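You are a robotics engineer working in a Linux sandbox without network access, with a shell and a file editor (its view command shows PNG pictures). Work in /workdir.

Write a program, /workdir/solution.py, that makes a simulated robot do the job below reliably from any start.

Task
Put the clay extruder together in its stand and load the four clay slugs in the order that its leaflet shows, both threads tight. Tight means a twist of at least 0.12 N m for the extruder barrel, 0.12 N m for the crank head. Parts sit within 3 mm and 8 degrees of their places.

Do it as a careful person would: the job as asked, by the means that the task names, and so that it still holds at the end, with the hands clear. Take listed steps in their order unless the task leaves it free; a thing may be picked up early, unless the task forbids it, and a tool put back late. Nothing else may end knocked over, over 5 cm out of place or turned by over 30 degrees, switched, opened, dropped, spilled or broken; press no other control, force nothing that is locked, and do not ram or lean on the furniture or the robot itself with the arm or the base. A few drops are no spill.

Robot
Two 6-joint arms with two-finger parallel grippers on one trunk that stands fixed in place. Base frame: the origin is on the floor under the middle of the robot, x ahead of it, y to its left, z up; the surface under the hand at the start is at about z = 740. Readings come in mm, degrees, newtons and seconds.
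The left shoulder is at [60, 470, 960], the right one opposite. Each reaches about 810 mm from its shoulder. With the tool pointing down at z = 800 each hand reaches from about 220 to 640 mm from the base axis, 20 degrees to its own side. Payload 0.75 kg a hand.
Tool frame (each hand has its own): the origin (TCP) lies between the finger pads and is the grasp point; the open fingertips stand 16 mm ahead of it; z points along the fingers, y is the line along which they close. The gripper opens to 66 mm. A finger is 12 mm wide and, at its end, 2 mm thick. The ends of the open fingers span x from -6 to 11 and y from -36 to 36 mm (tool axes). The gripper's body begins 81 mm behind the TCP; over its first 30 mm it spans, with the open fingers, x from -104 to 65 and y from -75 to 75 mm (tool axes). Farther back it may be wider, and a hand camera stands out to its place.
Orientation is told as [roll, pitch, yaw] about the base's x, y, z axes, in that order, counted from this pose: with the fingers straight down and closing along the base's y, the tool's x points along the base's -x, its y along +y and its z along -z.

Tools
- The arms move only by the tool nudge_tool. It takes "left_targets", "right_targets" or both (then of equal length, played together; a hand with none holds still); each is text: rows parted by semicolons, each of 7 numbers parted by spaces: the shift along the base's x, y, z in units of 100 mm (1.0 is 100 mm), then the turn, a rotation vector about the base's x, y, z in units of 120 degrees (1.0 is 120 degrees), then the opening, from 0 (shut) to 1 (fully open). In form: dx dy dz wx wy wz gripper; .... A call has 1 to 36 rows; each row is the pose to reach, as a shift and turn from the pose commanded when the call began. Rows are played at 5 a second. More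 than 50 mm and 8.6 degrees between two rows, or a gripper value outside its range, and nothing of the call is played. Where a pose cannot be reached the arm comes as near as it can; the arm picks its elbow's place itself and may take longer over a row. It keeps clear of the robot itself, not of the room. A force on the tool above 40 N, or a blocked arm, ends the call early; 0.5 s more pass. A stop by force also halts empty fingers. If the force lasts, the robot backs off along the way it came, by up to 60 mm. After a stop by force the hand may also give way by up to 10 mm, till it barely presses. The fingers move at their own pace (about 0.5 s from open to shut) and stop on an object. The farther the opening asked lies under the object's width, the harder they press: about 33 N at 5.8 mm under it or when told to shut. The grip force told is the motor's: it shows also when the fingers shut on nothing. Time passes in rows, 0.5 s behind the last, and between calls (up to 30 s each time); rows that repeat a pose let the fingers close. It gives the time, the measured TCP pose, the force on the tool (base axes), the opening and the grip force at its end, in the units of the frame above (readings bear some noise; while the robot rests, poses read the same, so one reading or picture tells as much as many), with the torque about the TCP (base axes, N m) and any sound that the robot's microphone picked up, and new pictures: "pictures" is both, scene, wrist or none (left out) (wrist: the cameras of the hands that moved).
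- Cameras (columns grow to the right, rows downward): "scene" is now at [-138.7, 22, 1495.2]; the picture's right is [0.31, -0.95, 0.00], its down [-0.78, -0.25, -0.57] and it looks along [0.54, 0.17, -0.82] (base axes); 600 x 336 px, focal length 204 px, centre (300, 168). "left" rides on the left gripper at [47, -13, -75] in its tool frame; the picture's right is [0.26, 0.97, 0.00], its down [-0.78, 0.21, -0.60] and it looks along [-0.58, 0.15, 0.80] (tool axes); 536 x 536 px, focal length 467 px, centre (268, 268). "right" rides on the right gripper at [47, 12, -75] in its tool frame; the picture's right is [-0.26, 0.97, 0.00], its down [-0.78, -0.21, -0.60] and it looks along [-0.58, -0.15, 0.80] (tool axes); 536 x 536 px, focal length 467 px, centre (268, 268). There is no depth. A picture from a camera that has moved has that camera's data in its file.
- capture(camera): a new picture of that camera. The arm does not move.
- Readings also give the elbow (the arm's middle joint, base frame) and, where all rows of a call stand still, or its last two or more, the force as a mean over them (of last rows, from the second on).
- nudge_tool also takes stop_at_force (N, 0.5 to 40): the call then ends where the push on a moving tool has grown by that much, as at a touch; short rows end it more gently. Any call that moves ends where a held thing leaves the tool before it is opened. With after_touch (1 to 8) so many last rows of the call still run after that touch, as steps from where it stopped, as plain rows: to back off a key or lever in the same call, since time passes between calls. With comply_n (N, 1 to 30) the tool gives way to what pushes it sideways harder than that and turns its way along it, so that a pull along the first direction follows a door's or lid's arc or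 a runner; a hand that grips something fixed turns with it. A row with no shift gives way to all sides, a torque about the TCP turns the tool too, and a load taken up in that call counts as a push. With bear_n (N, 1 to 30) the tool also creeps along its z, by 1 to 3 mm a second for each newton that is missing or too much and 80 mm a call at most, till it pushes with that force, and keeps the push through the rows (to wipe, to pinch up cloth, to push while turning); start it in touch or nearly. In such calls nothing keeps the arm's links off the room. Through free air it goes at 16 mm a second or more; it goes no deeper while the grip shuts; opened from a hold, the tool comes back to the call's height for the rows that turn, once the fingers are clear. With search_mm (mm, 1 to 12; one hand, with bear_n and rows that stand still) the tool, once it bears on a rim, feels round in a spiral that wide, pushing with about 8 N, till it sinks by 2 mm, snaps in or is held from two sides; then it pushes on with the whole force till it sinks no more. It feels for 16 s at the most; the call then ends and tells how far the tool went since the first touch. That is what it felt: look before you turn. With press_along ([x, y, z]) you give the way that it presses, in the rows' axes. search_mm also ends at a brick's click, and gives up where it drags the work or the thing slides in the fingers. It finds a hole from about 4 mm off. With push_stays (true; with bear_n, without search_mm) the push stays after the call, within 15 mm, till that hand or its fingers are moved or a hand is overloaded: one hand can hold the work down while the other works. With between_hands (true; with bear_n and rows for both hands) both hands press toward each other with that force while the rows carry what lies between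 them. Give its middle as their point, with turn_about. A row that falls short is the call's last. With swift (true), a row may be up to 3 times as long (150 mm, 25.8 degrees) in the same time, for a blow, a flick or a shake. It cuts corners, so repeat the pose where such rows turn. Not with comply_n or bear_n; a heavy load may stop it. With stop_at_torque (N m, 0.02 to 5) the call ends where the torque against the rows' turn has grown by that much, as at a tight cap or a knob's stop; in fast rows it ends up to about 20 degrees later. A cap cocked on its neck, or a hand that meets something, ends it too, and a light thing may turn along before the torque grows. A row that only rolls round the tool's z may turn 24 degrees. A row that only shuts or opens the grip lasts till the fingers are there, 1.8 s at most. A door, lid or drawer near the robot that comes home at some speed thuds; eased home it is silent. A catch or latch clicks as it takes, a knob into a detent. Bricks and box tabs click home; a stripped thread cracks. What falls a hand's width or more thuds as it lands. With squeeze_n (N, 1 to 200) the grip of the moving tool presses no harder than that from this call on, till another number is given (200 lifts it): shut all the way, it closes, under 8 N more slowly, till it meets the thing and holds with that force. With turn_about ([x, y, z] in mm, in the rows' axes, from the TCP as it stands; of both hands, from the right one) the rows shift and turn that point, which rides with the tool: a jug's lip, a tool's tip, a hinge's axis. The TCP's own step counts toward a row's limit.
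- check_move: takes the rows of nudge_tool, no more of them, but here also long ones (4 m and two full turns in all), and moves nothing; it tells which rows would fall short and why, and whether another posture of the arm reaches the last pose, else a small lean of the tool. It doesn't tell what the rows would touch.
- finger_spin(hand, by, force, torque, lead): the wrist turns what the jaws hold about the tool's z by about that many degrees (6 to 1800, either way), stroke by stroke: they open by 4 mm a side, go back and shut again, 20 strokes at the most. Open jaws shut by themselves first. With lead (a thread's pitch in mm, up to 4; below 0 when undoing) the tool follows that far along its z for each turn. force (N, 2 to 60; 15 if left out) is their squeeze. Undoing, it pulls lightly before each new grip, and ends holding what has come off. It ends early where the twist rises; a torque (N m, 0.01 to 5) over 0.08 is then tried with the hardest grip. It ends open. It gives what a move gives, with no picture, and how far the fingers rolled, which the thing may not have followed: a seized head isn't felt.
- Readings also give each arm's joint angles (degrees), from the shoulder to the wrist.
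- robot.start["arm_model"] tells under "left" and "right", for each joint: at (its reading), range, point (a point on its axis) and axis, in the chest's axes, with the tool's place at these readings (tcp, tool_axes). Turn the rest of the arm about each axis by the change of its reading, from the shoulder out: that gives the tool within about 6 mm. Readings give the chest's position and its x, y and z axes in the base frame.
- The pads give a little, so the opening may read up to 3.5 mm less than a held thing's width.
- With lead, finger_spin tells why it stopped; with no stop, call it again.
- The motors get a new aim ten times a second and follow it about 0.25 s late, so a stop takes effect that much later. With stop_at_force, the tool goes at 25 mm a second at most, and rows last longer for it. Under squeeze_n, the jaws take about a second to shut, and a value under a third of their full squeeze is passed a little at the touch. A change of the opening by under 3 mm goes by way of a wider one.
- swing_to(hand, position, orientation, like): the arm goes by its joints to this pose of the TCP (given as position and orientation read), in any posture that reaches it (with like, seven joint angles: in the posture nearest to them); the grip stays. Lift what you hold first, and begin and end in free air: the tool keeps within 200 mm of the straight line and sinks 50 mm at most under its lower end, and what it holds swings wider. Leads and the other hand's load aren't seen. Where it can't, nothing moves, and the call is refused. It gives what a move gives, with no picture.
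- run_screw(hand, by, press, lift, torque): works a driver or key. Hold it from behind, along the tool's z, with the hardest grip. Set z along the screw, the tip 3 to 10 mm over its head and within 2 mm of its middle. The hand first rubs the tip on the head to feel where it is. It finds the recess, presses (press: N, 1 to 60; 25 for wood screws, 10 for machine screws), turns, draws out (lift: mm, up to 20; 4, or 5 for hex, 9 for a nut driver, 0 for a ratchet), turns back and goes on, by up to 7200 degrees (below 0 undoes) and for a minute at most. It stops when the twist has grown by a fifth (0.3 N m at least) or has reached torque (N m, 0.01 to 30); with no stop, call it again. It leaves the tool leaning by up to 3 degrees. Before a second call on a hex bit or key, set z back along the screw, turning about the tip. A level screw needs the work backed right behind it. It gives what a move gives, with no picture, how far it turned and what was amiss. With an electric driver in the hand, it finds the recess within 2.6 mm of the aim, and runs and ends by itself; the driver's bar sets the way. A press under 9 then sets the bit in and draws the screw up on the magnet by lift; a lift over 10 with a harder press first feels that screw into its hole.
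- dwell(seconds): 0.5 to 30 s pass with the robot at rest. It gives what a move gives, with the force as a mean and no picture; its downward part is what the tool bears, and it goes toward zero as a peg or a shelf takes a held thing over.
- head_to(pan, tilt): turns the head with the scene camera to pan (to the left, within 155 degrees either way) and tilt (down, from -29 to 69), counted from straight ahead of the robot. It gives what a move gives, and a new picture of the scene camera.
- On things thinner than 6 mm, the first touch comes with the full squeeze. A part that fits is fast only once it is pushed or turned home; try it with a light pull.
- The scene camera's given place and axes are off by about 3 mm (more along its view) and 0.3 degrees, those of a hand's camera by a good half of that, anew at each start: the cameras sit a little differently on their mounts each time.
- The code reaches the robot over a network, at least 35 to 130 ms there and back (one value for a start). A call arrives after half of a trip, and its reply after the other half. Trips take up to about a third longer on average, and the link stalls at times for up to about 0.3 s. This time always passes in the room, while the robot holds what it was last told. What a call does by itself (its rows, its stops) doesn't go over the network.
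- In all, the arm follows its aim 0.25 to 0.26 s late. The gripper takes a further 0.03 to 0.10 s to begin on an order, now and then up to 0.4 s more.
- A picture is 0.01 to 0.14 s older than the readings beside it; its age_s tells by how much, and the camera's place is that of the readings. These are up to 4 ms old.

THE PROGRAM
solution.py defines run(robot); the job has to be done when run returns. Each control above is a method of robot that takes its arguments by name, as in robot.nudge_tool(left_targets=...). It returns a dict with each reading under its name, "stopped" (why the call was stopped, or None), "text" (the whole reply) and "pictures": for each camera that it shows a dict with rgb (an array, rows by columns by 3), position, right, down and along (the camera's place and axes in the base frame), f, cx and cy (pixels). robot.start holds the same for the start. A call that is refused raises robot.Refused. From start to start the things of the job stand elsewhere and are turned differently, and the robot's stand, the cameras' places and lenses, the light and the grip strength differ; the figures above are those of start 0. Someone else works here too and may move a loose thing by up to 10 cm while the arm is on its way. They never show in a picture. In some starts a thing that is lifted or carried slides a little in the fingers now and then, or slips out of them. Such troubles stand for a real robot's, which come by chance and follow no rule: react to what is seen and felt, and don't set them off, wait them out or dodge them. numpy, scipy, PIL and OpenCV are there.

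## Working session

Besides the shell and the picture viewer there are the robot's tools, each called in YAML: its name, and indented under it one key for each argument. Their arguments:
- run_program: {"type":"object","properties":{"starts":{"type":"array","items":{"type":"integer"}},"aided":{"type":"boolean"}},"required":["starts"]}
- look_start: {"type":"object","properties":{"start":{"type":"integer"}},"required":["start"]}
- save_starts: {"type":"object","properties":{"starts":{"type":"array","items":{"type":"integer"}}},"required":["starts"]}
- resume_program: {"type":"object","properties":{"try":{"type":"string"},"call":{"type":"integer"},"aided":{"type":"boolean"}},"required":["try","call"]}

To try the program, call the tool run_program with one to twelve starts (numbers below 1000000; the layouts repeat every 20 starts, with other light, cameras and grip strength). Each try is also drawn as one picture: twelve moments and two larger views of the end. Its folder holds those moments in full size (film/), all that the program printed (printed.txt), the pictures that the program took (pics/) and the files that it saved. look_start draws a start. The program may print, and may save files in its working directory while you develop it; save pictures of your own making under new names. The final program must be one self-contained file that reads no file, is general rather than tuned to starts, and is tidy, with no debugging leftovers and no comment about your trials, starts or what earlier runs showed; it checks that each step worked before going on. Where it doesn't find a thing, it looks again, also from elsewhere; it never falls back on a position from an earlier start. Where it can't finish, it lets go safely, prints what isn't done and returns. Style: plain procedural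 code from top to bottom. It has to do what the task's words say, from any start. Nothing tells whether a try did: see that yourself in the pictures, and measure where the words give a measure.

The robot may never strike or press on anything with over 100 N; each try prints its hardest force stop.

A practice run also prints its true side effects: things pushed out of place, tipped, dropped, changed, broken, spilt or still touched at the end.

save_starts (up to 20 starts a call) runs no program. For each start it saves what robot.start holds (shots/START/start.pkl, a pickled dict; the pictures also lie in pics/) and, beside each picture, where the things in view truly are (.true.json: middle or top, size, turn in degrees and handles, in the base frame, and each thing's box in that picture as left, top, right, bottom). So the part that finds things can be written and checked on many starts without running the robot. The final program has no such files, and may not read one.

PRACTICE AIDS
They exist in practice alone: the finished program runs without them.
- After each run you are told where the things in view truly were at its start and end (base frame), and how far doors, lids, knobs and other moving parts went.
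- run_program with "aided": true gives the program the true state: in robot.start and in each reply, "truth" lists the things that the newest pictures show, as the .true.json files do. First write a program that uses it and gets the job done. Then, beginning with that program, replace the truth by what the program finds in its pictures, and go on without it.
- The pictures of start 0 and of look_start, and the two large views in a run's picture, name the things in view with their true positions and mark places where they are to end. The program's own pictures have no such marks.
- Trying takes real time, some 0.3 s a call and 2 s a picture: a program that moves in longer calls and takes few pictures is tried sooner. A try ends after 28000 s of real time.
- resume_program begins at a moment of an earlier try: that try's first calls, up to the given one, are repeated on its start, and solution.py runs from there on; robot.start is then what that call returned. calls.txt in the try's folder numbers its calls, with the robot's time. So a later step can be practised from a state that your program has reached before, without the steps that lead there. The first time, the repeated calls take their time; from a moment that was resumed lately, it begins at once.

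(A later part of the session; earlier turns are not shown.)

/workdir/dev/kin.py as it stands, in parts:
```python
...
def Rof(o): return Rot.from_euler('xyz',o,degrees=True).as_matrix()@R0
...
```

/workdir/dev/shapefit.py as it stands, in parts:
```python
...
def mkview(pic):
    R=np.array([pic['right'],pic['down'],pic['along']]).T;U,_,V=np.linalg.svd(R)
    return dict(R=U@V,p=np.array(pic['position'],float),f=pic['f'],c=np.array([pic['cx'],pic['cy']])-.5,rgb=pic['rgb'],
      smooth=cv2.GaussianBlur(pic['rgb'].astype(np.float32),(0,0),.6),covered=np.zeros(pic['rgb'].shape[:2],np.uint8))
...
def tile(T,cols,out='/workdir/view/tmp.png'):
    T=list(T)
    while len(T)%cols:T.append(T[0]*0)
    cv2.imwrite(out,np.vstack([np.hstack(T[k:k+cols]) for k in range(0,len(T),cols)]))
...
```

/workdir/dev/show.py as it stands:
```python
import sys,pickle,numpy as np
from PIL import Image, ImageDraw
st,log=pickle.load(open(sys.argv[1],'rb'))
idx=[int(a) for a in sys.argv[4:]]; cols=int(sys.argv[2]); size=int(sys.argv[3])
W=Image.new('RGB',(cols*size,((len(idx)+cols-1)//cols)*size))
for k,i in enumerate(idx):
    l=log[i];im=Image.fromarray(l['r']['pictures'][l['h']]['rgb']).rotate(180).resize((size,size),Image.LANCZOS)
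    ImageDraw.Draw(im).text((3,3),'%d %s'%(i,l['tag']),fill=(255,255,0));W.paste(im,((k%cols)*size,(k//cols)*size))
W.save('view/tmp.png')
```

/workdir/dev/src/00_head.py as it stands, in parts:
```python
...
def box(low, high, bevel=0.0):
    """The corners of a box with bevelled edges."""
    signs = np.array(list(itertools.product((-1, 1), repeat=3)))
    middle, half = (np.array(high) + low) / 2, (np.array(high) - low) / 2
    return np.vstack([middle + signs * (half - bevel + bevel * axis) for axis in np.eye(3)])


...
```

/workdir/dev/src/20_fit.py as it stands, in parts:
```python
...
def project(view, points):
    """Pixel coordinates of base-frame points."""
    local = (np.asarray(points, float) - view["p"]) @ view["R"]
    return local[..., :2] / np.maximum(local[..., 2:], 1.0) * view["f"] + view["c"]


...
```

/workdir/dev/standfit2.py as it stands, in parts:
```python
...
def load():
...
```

```bash
cd /workdir && ls runs/007_start2/pics; python3 - <<'E'
import pickle,cv2,numpy as np
st,out=pickle.load(open('runs/007_start18/log.pkl','rb'))
im=out[1]['pictures']['scene']['rgb'][:,:,::-1]
cv2.imwrite('view/a.png',cv2.resize(im,None,fx=2,fy=2,interpolation=cv2.INTER_CUBIC))
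print(out[1]['text'])
print(out[1].keys())
st,log=pickle.load(open('runs/005_start11/log.pkl','rb'))
print([(i,l['tag']) for i,l in enumerate(log)])
print(log[50]['r']['text'])
E
python3 dev/show.py runs/005_start11/log.pkl 4 380 3 9 23 31 45 59 62 66
```

```text
000_left.json
000_left.png
000_right.json
000_right.png
000_scene.json
000_scene.png
004_scene.json
004_scene.png
005_scene.json
005_scene.png
clock: 8.4
left_position: [330.7, 469.9, 1002.3]
left_orientation: [-0.5, 1.4, -0.1]
left_force: [10.0, -0.9, 1.4]
left_torque: [0.05, 0.28, 0.0]
left_opening: 65.9
left_grasp_force: 0.2
left_joint angles: [-0.4, -14.5, 0.0, 116.7, 0.5, 79.3, -0.6]
left_elbow: [45.7, 470.3, 1263.4]
right_position: [330.2, -469.8, 1001.0]
right_orientation: [0.4, 1.3, 0.0]
right_force: [10.7, 1.1, 2.5]
right_torque: [-0.03, 0.34, -0.05]
right_opening: 66.2
right_grasp_force: 0.2
right_joint angles: [-0.2, -14.6, 0.0, 117.1, 0.4, 78.9, -0.4]
right_elbow: [43.8, -470.9, 1264.3]
chest position: [0.0, -0.0, 960.1]
chest axes: [[1.0, 0.0, 0.0], [0.0, 1.0, 0.0], [0.0, 0.0, 1.0]]
head pan, tilt: [0.1, 58.0]
dict_keys(['stopped', 'text', 'clock', 'left_position', 'left_orientation', 'left_force', 'left_torque', 'left_opening', 'left_grasp_force', 'left_joint angles', 'left_elbow', 'right_position', 'right_orientation', 'right_force', 'right_torque', 'right_opening', 'right_grasp_force', 'right_joint angles', 'right_elbow', 'chest position', 'chest axes', 'head pan, tilt', 'pictures'])
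[(0, ''), (1, 'stand'), (2, 'stand'), (3, 'stand'), (4, 'stand'), (5, 'stand'), (6, 'stand'), (7, 'stand'), (8, 'stand'), (9, 'stand'), (10, 'stand'), (11, 'stand'), (12, 'stand'), (13, 'stand'), (14, 'stand'), (15, 'stand'), (16, 'stand'), (17, 'stand'), (18, 'stand'), (19, 'stand'), (20, 'stand'), (21, ''), (22, ''), (23, 'nozzle'), (24, 'nozzle'), (25, 'nozzle'), (26, 'nozzle'), (27, ''), (28, ''), (29, 'piston'), (30, 'piston'), (31, 'piston'), (32, 'piston'), (33, 'piston'), (34, ''), (35, ''), (36, 'die'), (37, 'die'), (38, 'die'), (39, 'die'), (40, ''), (41, 'fingers'), (42, 'fingers'), (43, 'fingers'), (44, 'fingers'), (45, 'fingers'), (46, ''), (47, ''), (48, 'barrel'), (49, 'barrel'), (50, 'barrel'), (51, 'barrel'), (52, 'barrel'), (53, ''), (54, 'crank'), (55, 'crank'), (56, 'crank'), (57, ''), (58, ''), (59, 'slug'), (60, 'slug'), (61, 'slug'), (62, 'slug'), (63, ''), (64, 'fingers'), (65, 'fingers'), (66, 'fingers'), (67, 'fingers'), (68, 'fingers'), (69, ''), (70, 'scene')]
clock: 87.3
left_position: [388.4, 116.1, 874.9]
left_orientation: [0.5, 20.9, -19.5]
left_force: [-18.0, 16.2, -1.3]
left_mean force: [-14.86, 14.01, -0.01]
left_torque: [-0.18, -0.37, 0.08]
left_opening: 66.3
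left_grasp_force: 0.1
left_joint angles: [43.8, 45.4, 0.0, 57.4, 8.1, 96.6, 23.8]
left_elbow: [243.3, 292.8, 1125.8]
right_position: [292.9, -317.5, 1073.0]
right_orientation: [-21.6, -20.1, 52.8]
right_force: [4.3, 6.4, 1.4]
right_mean force: [5.07, 6.32, 1.4]
right_torque: [0.08, -0.19, 0.03]
right_opening: 66.0
right_grasp_force: 0.1
right_joint angles: [47.1, -30.4, 0.0, 120.7, -21.0, 69.0, 2.2]
right_elbow: [-8.9, -544.5, 1247.9]
left joints allow a turn about the tool's z of: [190.0, -150.0]
chest position: [-0.1, -0.1, 960.1]
chest axes: [[1.0, 0.0, 0.0], [0.0, 1.0, 0.0], [0.0, 0.0, 1.0]]
head pan, tilt: [9.4, 64.0]
stops so far: 4, the hardest at 48 N
```

View /workdir/view/a.png

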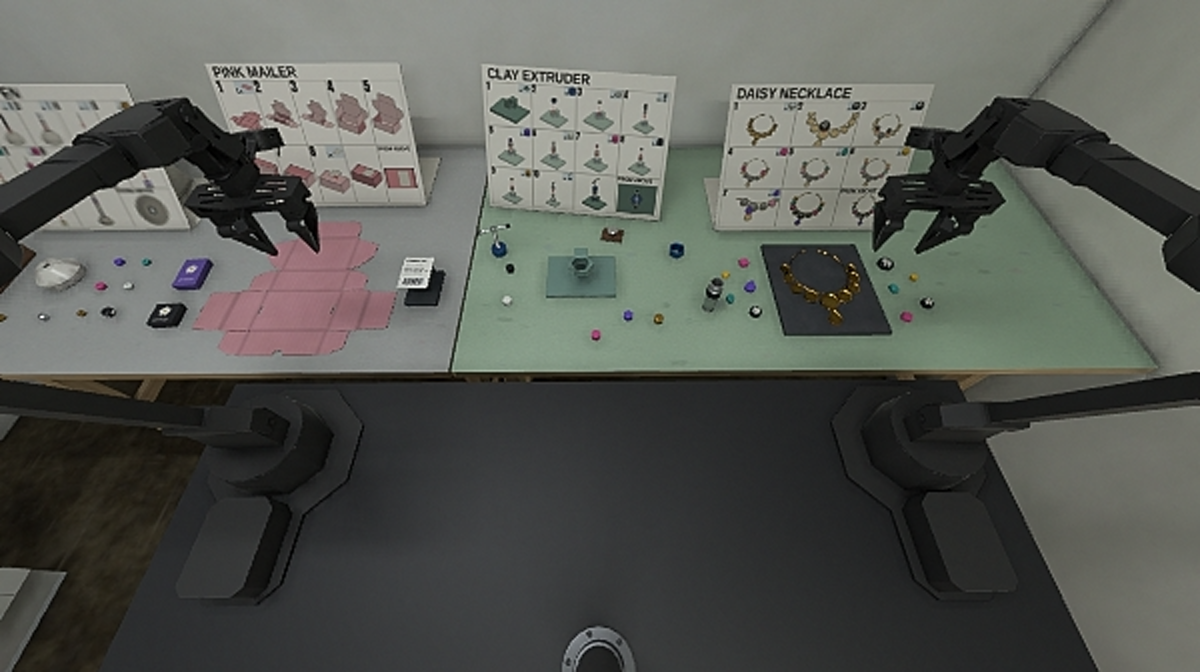

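View /workdir/view/tmp.png

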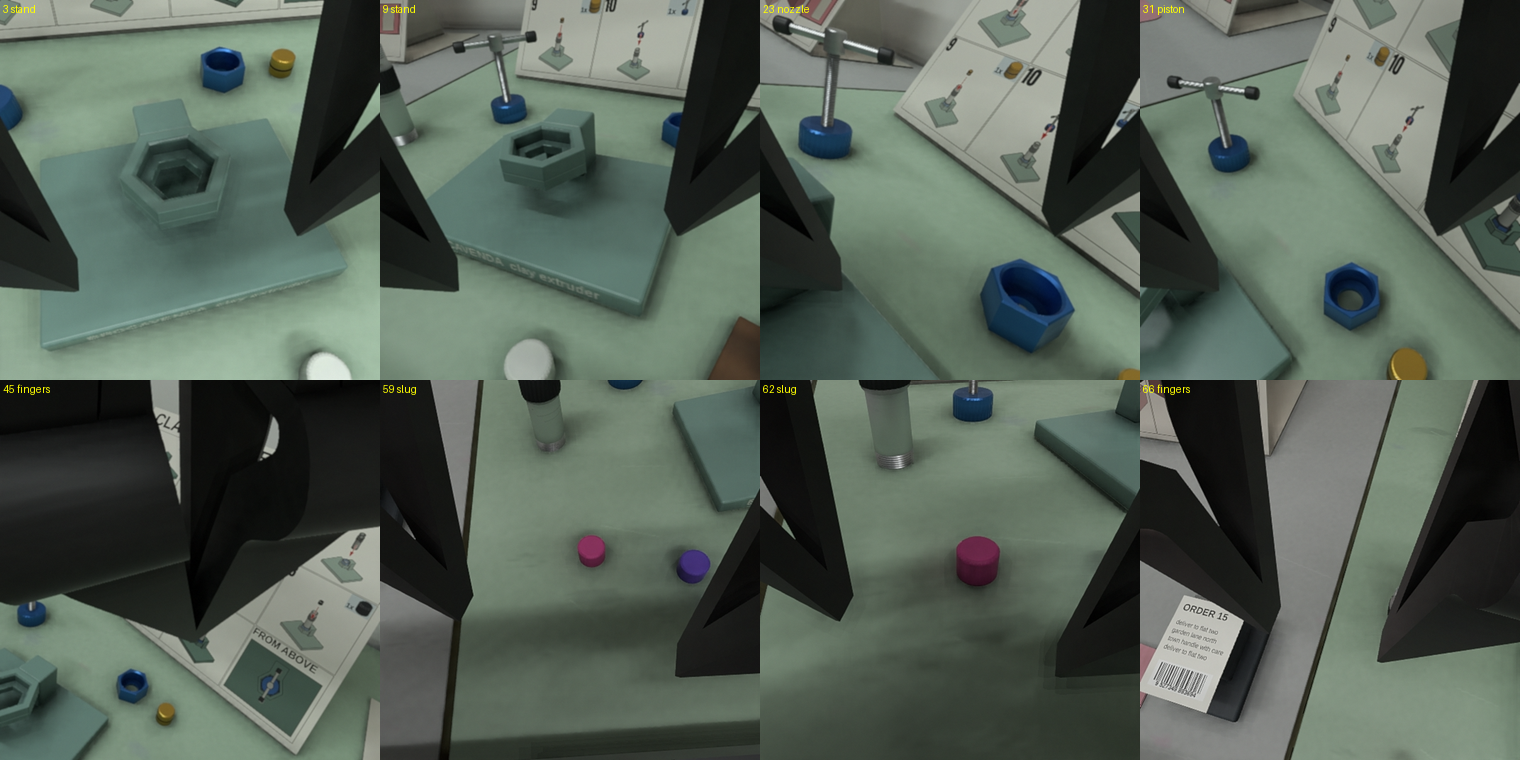

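```bash
cd /workdir && ls runs/006_start0/film runs/005_start11/film; python3 - <<'E'
import json,cv2
for s in (1,2):
  for c in ['scene','left','right']:
    for t in json.load(open(f'shots/{s}/pics/000_{c}.true.json'))['things']:
        if 'piston' in t['name']: print(t)
print(cv2.imread('runs/005_start11/film.png').shape)
import glob
print([cv2.imread(f).shape for f in sorted(glob.glob('runs/005_start11/film/*'))])
E
cat dev/exp3.py | head -40
```

```text
runs/005_start11/film:
00_0s.png
01_13s.png
02_23s.png
03_37s.png
04_48s.png
05_61s.png
06_73s.png
07_84s.png
08_95s.png
09_108s.png
10_122s.png
11_123s.png

runs/006_start0/film:
00_0s.png
01_13s.png
02_26s.png
03_37s.png
04_49s.png
05_61s.png
06_79s.png
07_90s.png
08_102s.png
09_114s.png
10_128s.png
11_135s.png
{'name': 'brass piston', 'centre': [310.0, 95.0, 748.0], 'size': [19.0, 19.0, 16.0], 'yaw': -106.0, 'tilt': 0, 'foot_top_z': [740.0, 756.0]}
{'name': 'brass piston', 'centre': [310.0, 95.0, 748.0], 'size': [19.0, 19.0, 16.0], 'yaw': -106.0, 'tilt': 0, 'foot_top_z': [740.0, 756.0], 'box': [155, 0, 179, 8]}
{'name': 'brass piston', 'centre': [310.0, 95.0, 748.0], 'size': [19.0, 19.0, 16.0], 'yaw': -106.0, 'tilt': 0, 'foot_top_z': [740.0, 756.0]}
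{'name': 'brass piston', 'centre': [413.0, -71.0, 748.0], 'size': [19.0, 19.0, 16.0], 'yaw': 168.0, 'tilt': 0, 'foot_top_z': [740.0, 756.0], 'box': [286, 165, 292, 172]}
{'name': 'brass piston', 'centre': [413.0, -71.0, 748.0], 'size': [19.0, 19.0, 16.0], 'yaw': 168.0, 'tilt': 0, 'foot_top_z': [740.0, 756.0]}
{'name': 'brass piston', 'centre': [413.0, -71.0, 748.0], 'size': [19.0, 19.0, 16.0], 'yaw': 168.0, 'tilt': 0, 'foot_top_z': [740.0, 756.0], 'box': [185, 154, 217, 189]}
(1000, 1280, 3)
[(400, 640, 3), (400, 640, 3), (400, 640, 3), (400, 640, 3), (400, 640, 3), (400, 640, 3), (400, 640, 3), (400, 640, 3), (400, 640, 3), (400, 640, 3), (400, 640, 3), (400, 640, 3)]
def run(robot):
    log=[]
    M={h:model(robot.start,h) for h in ('left','right')}
    cmd={h:[np.array(robot.start[h+'_position']),Rof([0,0,0])] for h in M}
    def play(h,poses,g=1,pics='none',tag='',**kw):
        rows=[list((p-cmd[h][0])/100)+list(logR(R@cmd[h][1].T)/120)+[g] for p,R in poses]
        r=robot.nudge_tool(**{h+'_targets':';'.join(' '.join('%.6f'%v for v in row) for row in rows)},pictures=pics,**kw)
        cmd[h]=list(poses[-1])
        log.append(dict(h=h,tag=tag,pc=cmd[h][0],Rc=cmd[h][1],r=r))
        if r['stopped']: print(tag,r['stopped'])
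        return r
    def move(h,p,R,g=1,pics='none',hold=2,tag='',**kw):
        p=np.array(p,float)
        q=ik2(M[h],h,p,R)
        if q is None or (q<M[h]['rng'][:,0]+3).any() or (q>M[h]['rng'][:,1]-3).any() or q[2]<25 or q[4]<22 or abs(q[3])>80:
            print('skip',tag,p,q);return
        d=p-cmd[h][0]; w=logR(R@cmd[h][1].T)
        n=int(max(1,np.ceil(np.linalg.norm(d)/35),np.ceil(np.linalg.norm(w)/8)))
        poses=[(cmd[h][0]+d*(i+1)/n,rv(w*(i+1)/n)@cmd[h][1]) for i in range(n)]
        return play(h,poses+poses[-1:]*hold,g,pics,tag,**kw)
    def view(h,T,dist,yaw,tilt,tag,g=1,roll=0):
        R=Rof([roll,-tilt,yaw]); s=1 if h=='right' else -1
        c=np.array([47,12*s,-75.]); al=np.array([-.58,-.15*s,.8])
        p=np.array(T)-R@(c+al*dist)
        return move(h,p,R,g=g,pics='wrist',tag=tag)
    def up(h): move(h,[*cmd[h][0][:2],900],cmd[h][1])
    move('left',[300,330,1000],Rof([0,0,0]))
    S=[425,-15,775];h='right'
    for yaw,tilt,d in [(0,0,300),(0,0,220),(0,0,160),(0,15,160),(0,-10,160),(40,-10,200),(40,0,200),(40,20,200),(40,35,170),(50,45,170),(50,10,200),(80,0,200),(110,0,200),(40,0,260),(-20,0,200),(0,25,170),(20,10,140)]:
        view(h,S,d,yaw,tilt,'stand')
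    P=np.array([415,-25,830.]);R=Rof([0,-12,40])
    move(h,P,R,pics='wrist',tag='base')
    for i in range(6): move(h,P,R,tag='zero',hold=0)
    for i in range(4):
        r=robot.dwell(seconds=.5);log.append(dict(h=h,tag='dwell',pc=cmd[h][0],Rc=cmd[h][1],r=r))
    for i in range(8):
        play(h,[(P+[0,0,z],R) for z in (20,20,15,10,5,0,0)],tag='updown',pics='wrist')
    for i in range(8):
        play(h,[(P+[z/2,-z/2,z],R) for z in (20,20,12,6,3,0,0)],tag='diag',pics='wrist' if i<3 else 'none')
    for i in range(12):
```

```bash
cd /workdir && python3 - <<'E'
import cv2,glob,numpy as np
fs=sorted(glob.glob('runs/005_start11/film/*'))
T=[cv2.imread(fs[i]) for i in (1,2,4,6)]
cv2.imwrite('view/tmp.png',np.vstack([np.hstack(T[:2]),np.hstack(T[2:])]))
E
```

```text
(no output)
```

View /workdir/view/tmp.png

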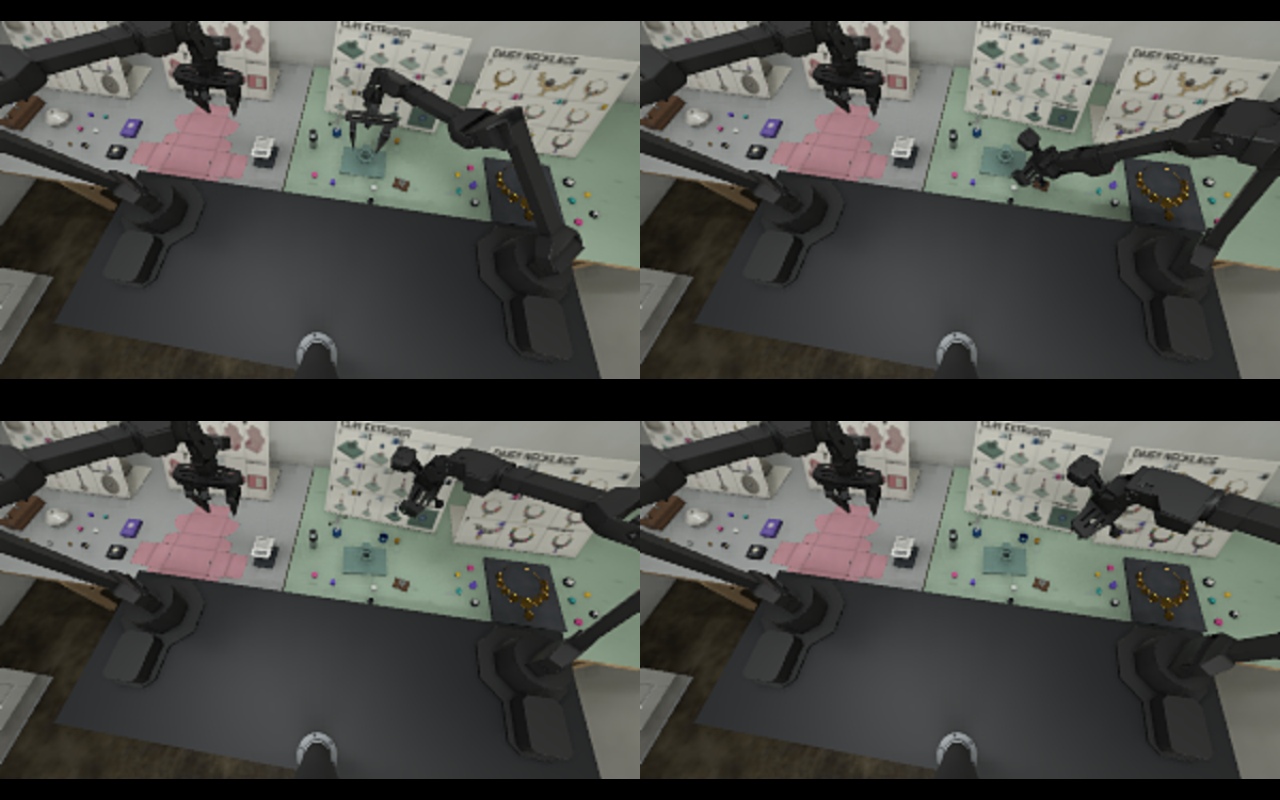

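```bash
cd /workdir && cat > dev/an10.py <<'E'
from shapefit import *
T=[]
boxes=[((-35,-75,-111),(35,75,-81)),((-104,-28,-140),(-35,28,-81)),((35,-28,-111),(65,28,-68))]
def add(r,h):
    v=mkview(r['pictures']['scene']);R=Rof(r[h+'_orientation']);p=np.array(r[h+'_position'])
    c=project(v,p+R@[0,0,-80]);hf=v['f']*.22;size=380;s=size/2/hf
    M=np.array([[s,0,-(c[0]-hf)*s],[0,s,-(c[1]-hf)*s]]);im=(255*(v['rgb'][:,:,::-1]/255.)**.55).astype(np.uint8)
    o=cv2.warpAffine(im,M,(size,size),flags=cv2.INTER_CUBIC)
    for (lo,hi),col in zip(boxes,[(0,0,255),(0,255,0),(255,255,0)]):
        P=project(v,box(lo,hi)@R.T+p)@M[:,:2].T+M[:,2];cv2.polylines(o,[cv2.convexHull(P.astype(np.int32))],True,col,1)
    T.append(o)
for s in (2,4,7,8): add(pickle.load(open(f'shots/{s}/start.pkl','rb')),'left' if s!=8 else 'right')
for s in (2,7):
    r=pickle.load(open(f'runs/007_start{s}/log.pkl','rb'))[1][1]
    add(r,'left');add(r,'right')
tile(T,4)
E
python3 dev/an10.py
```

```text
(no output)
```

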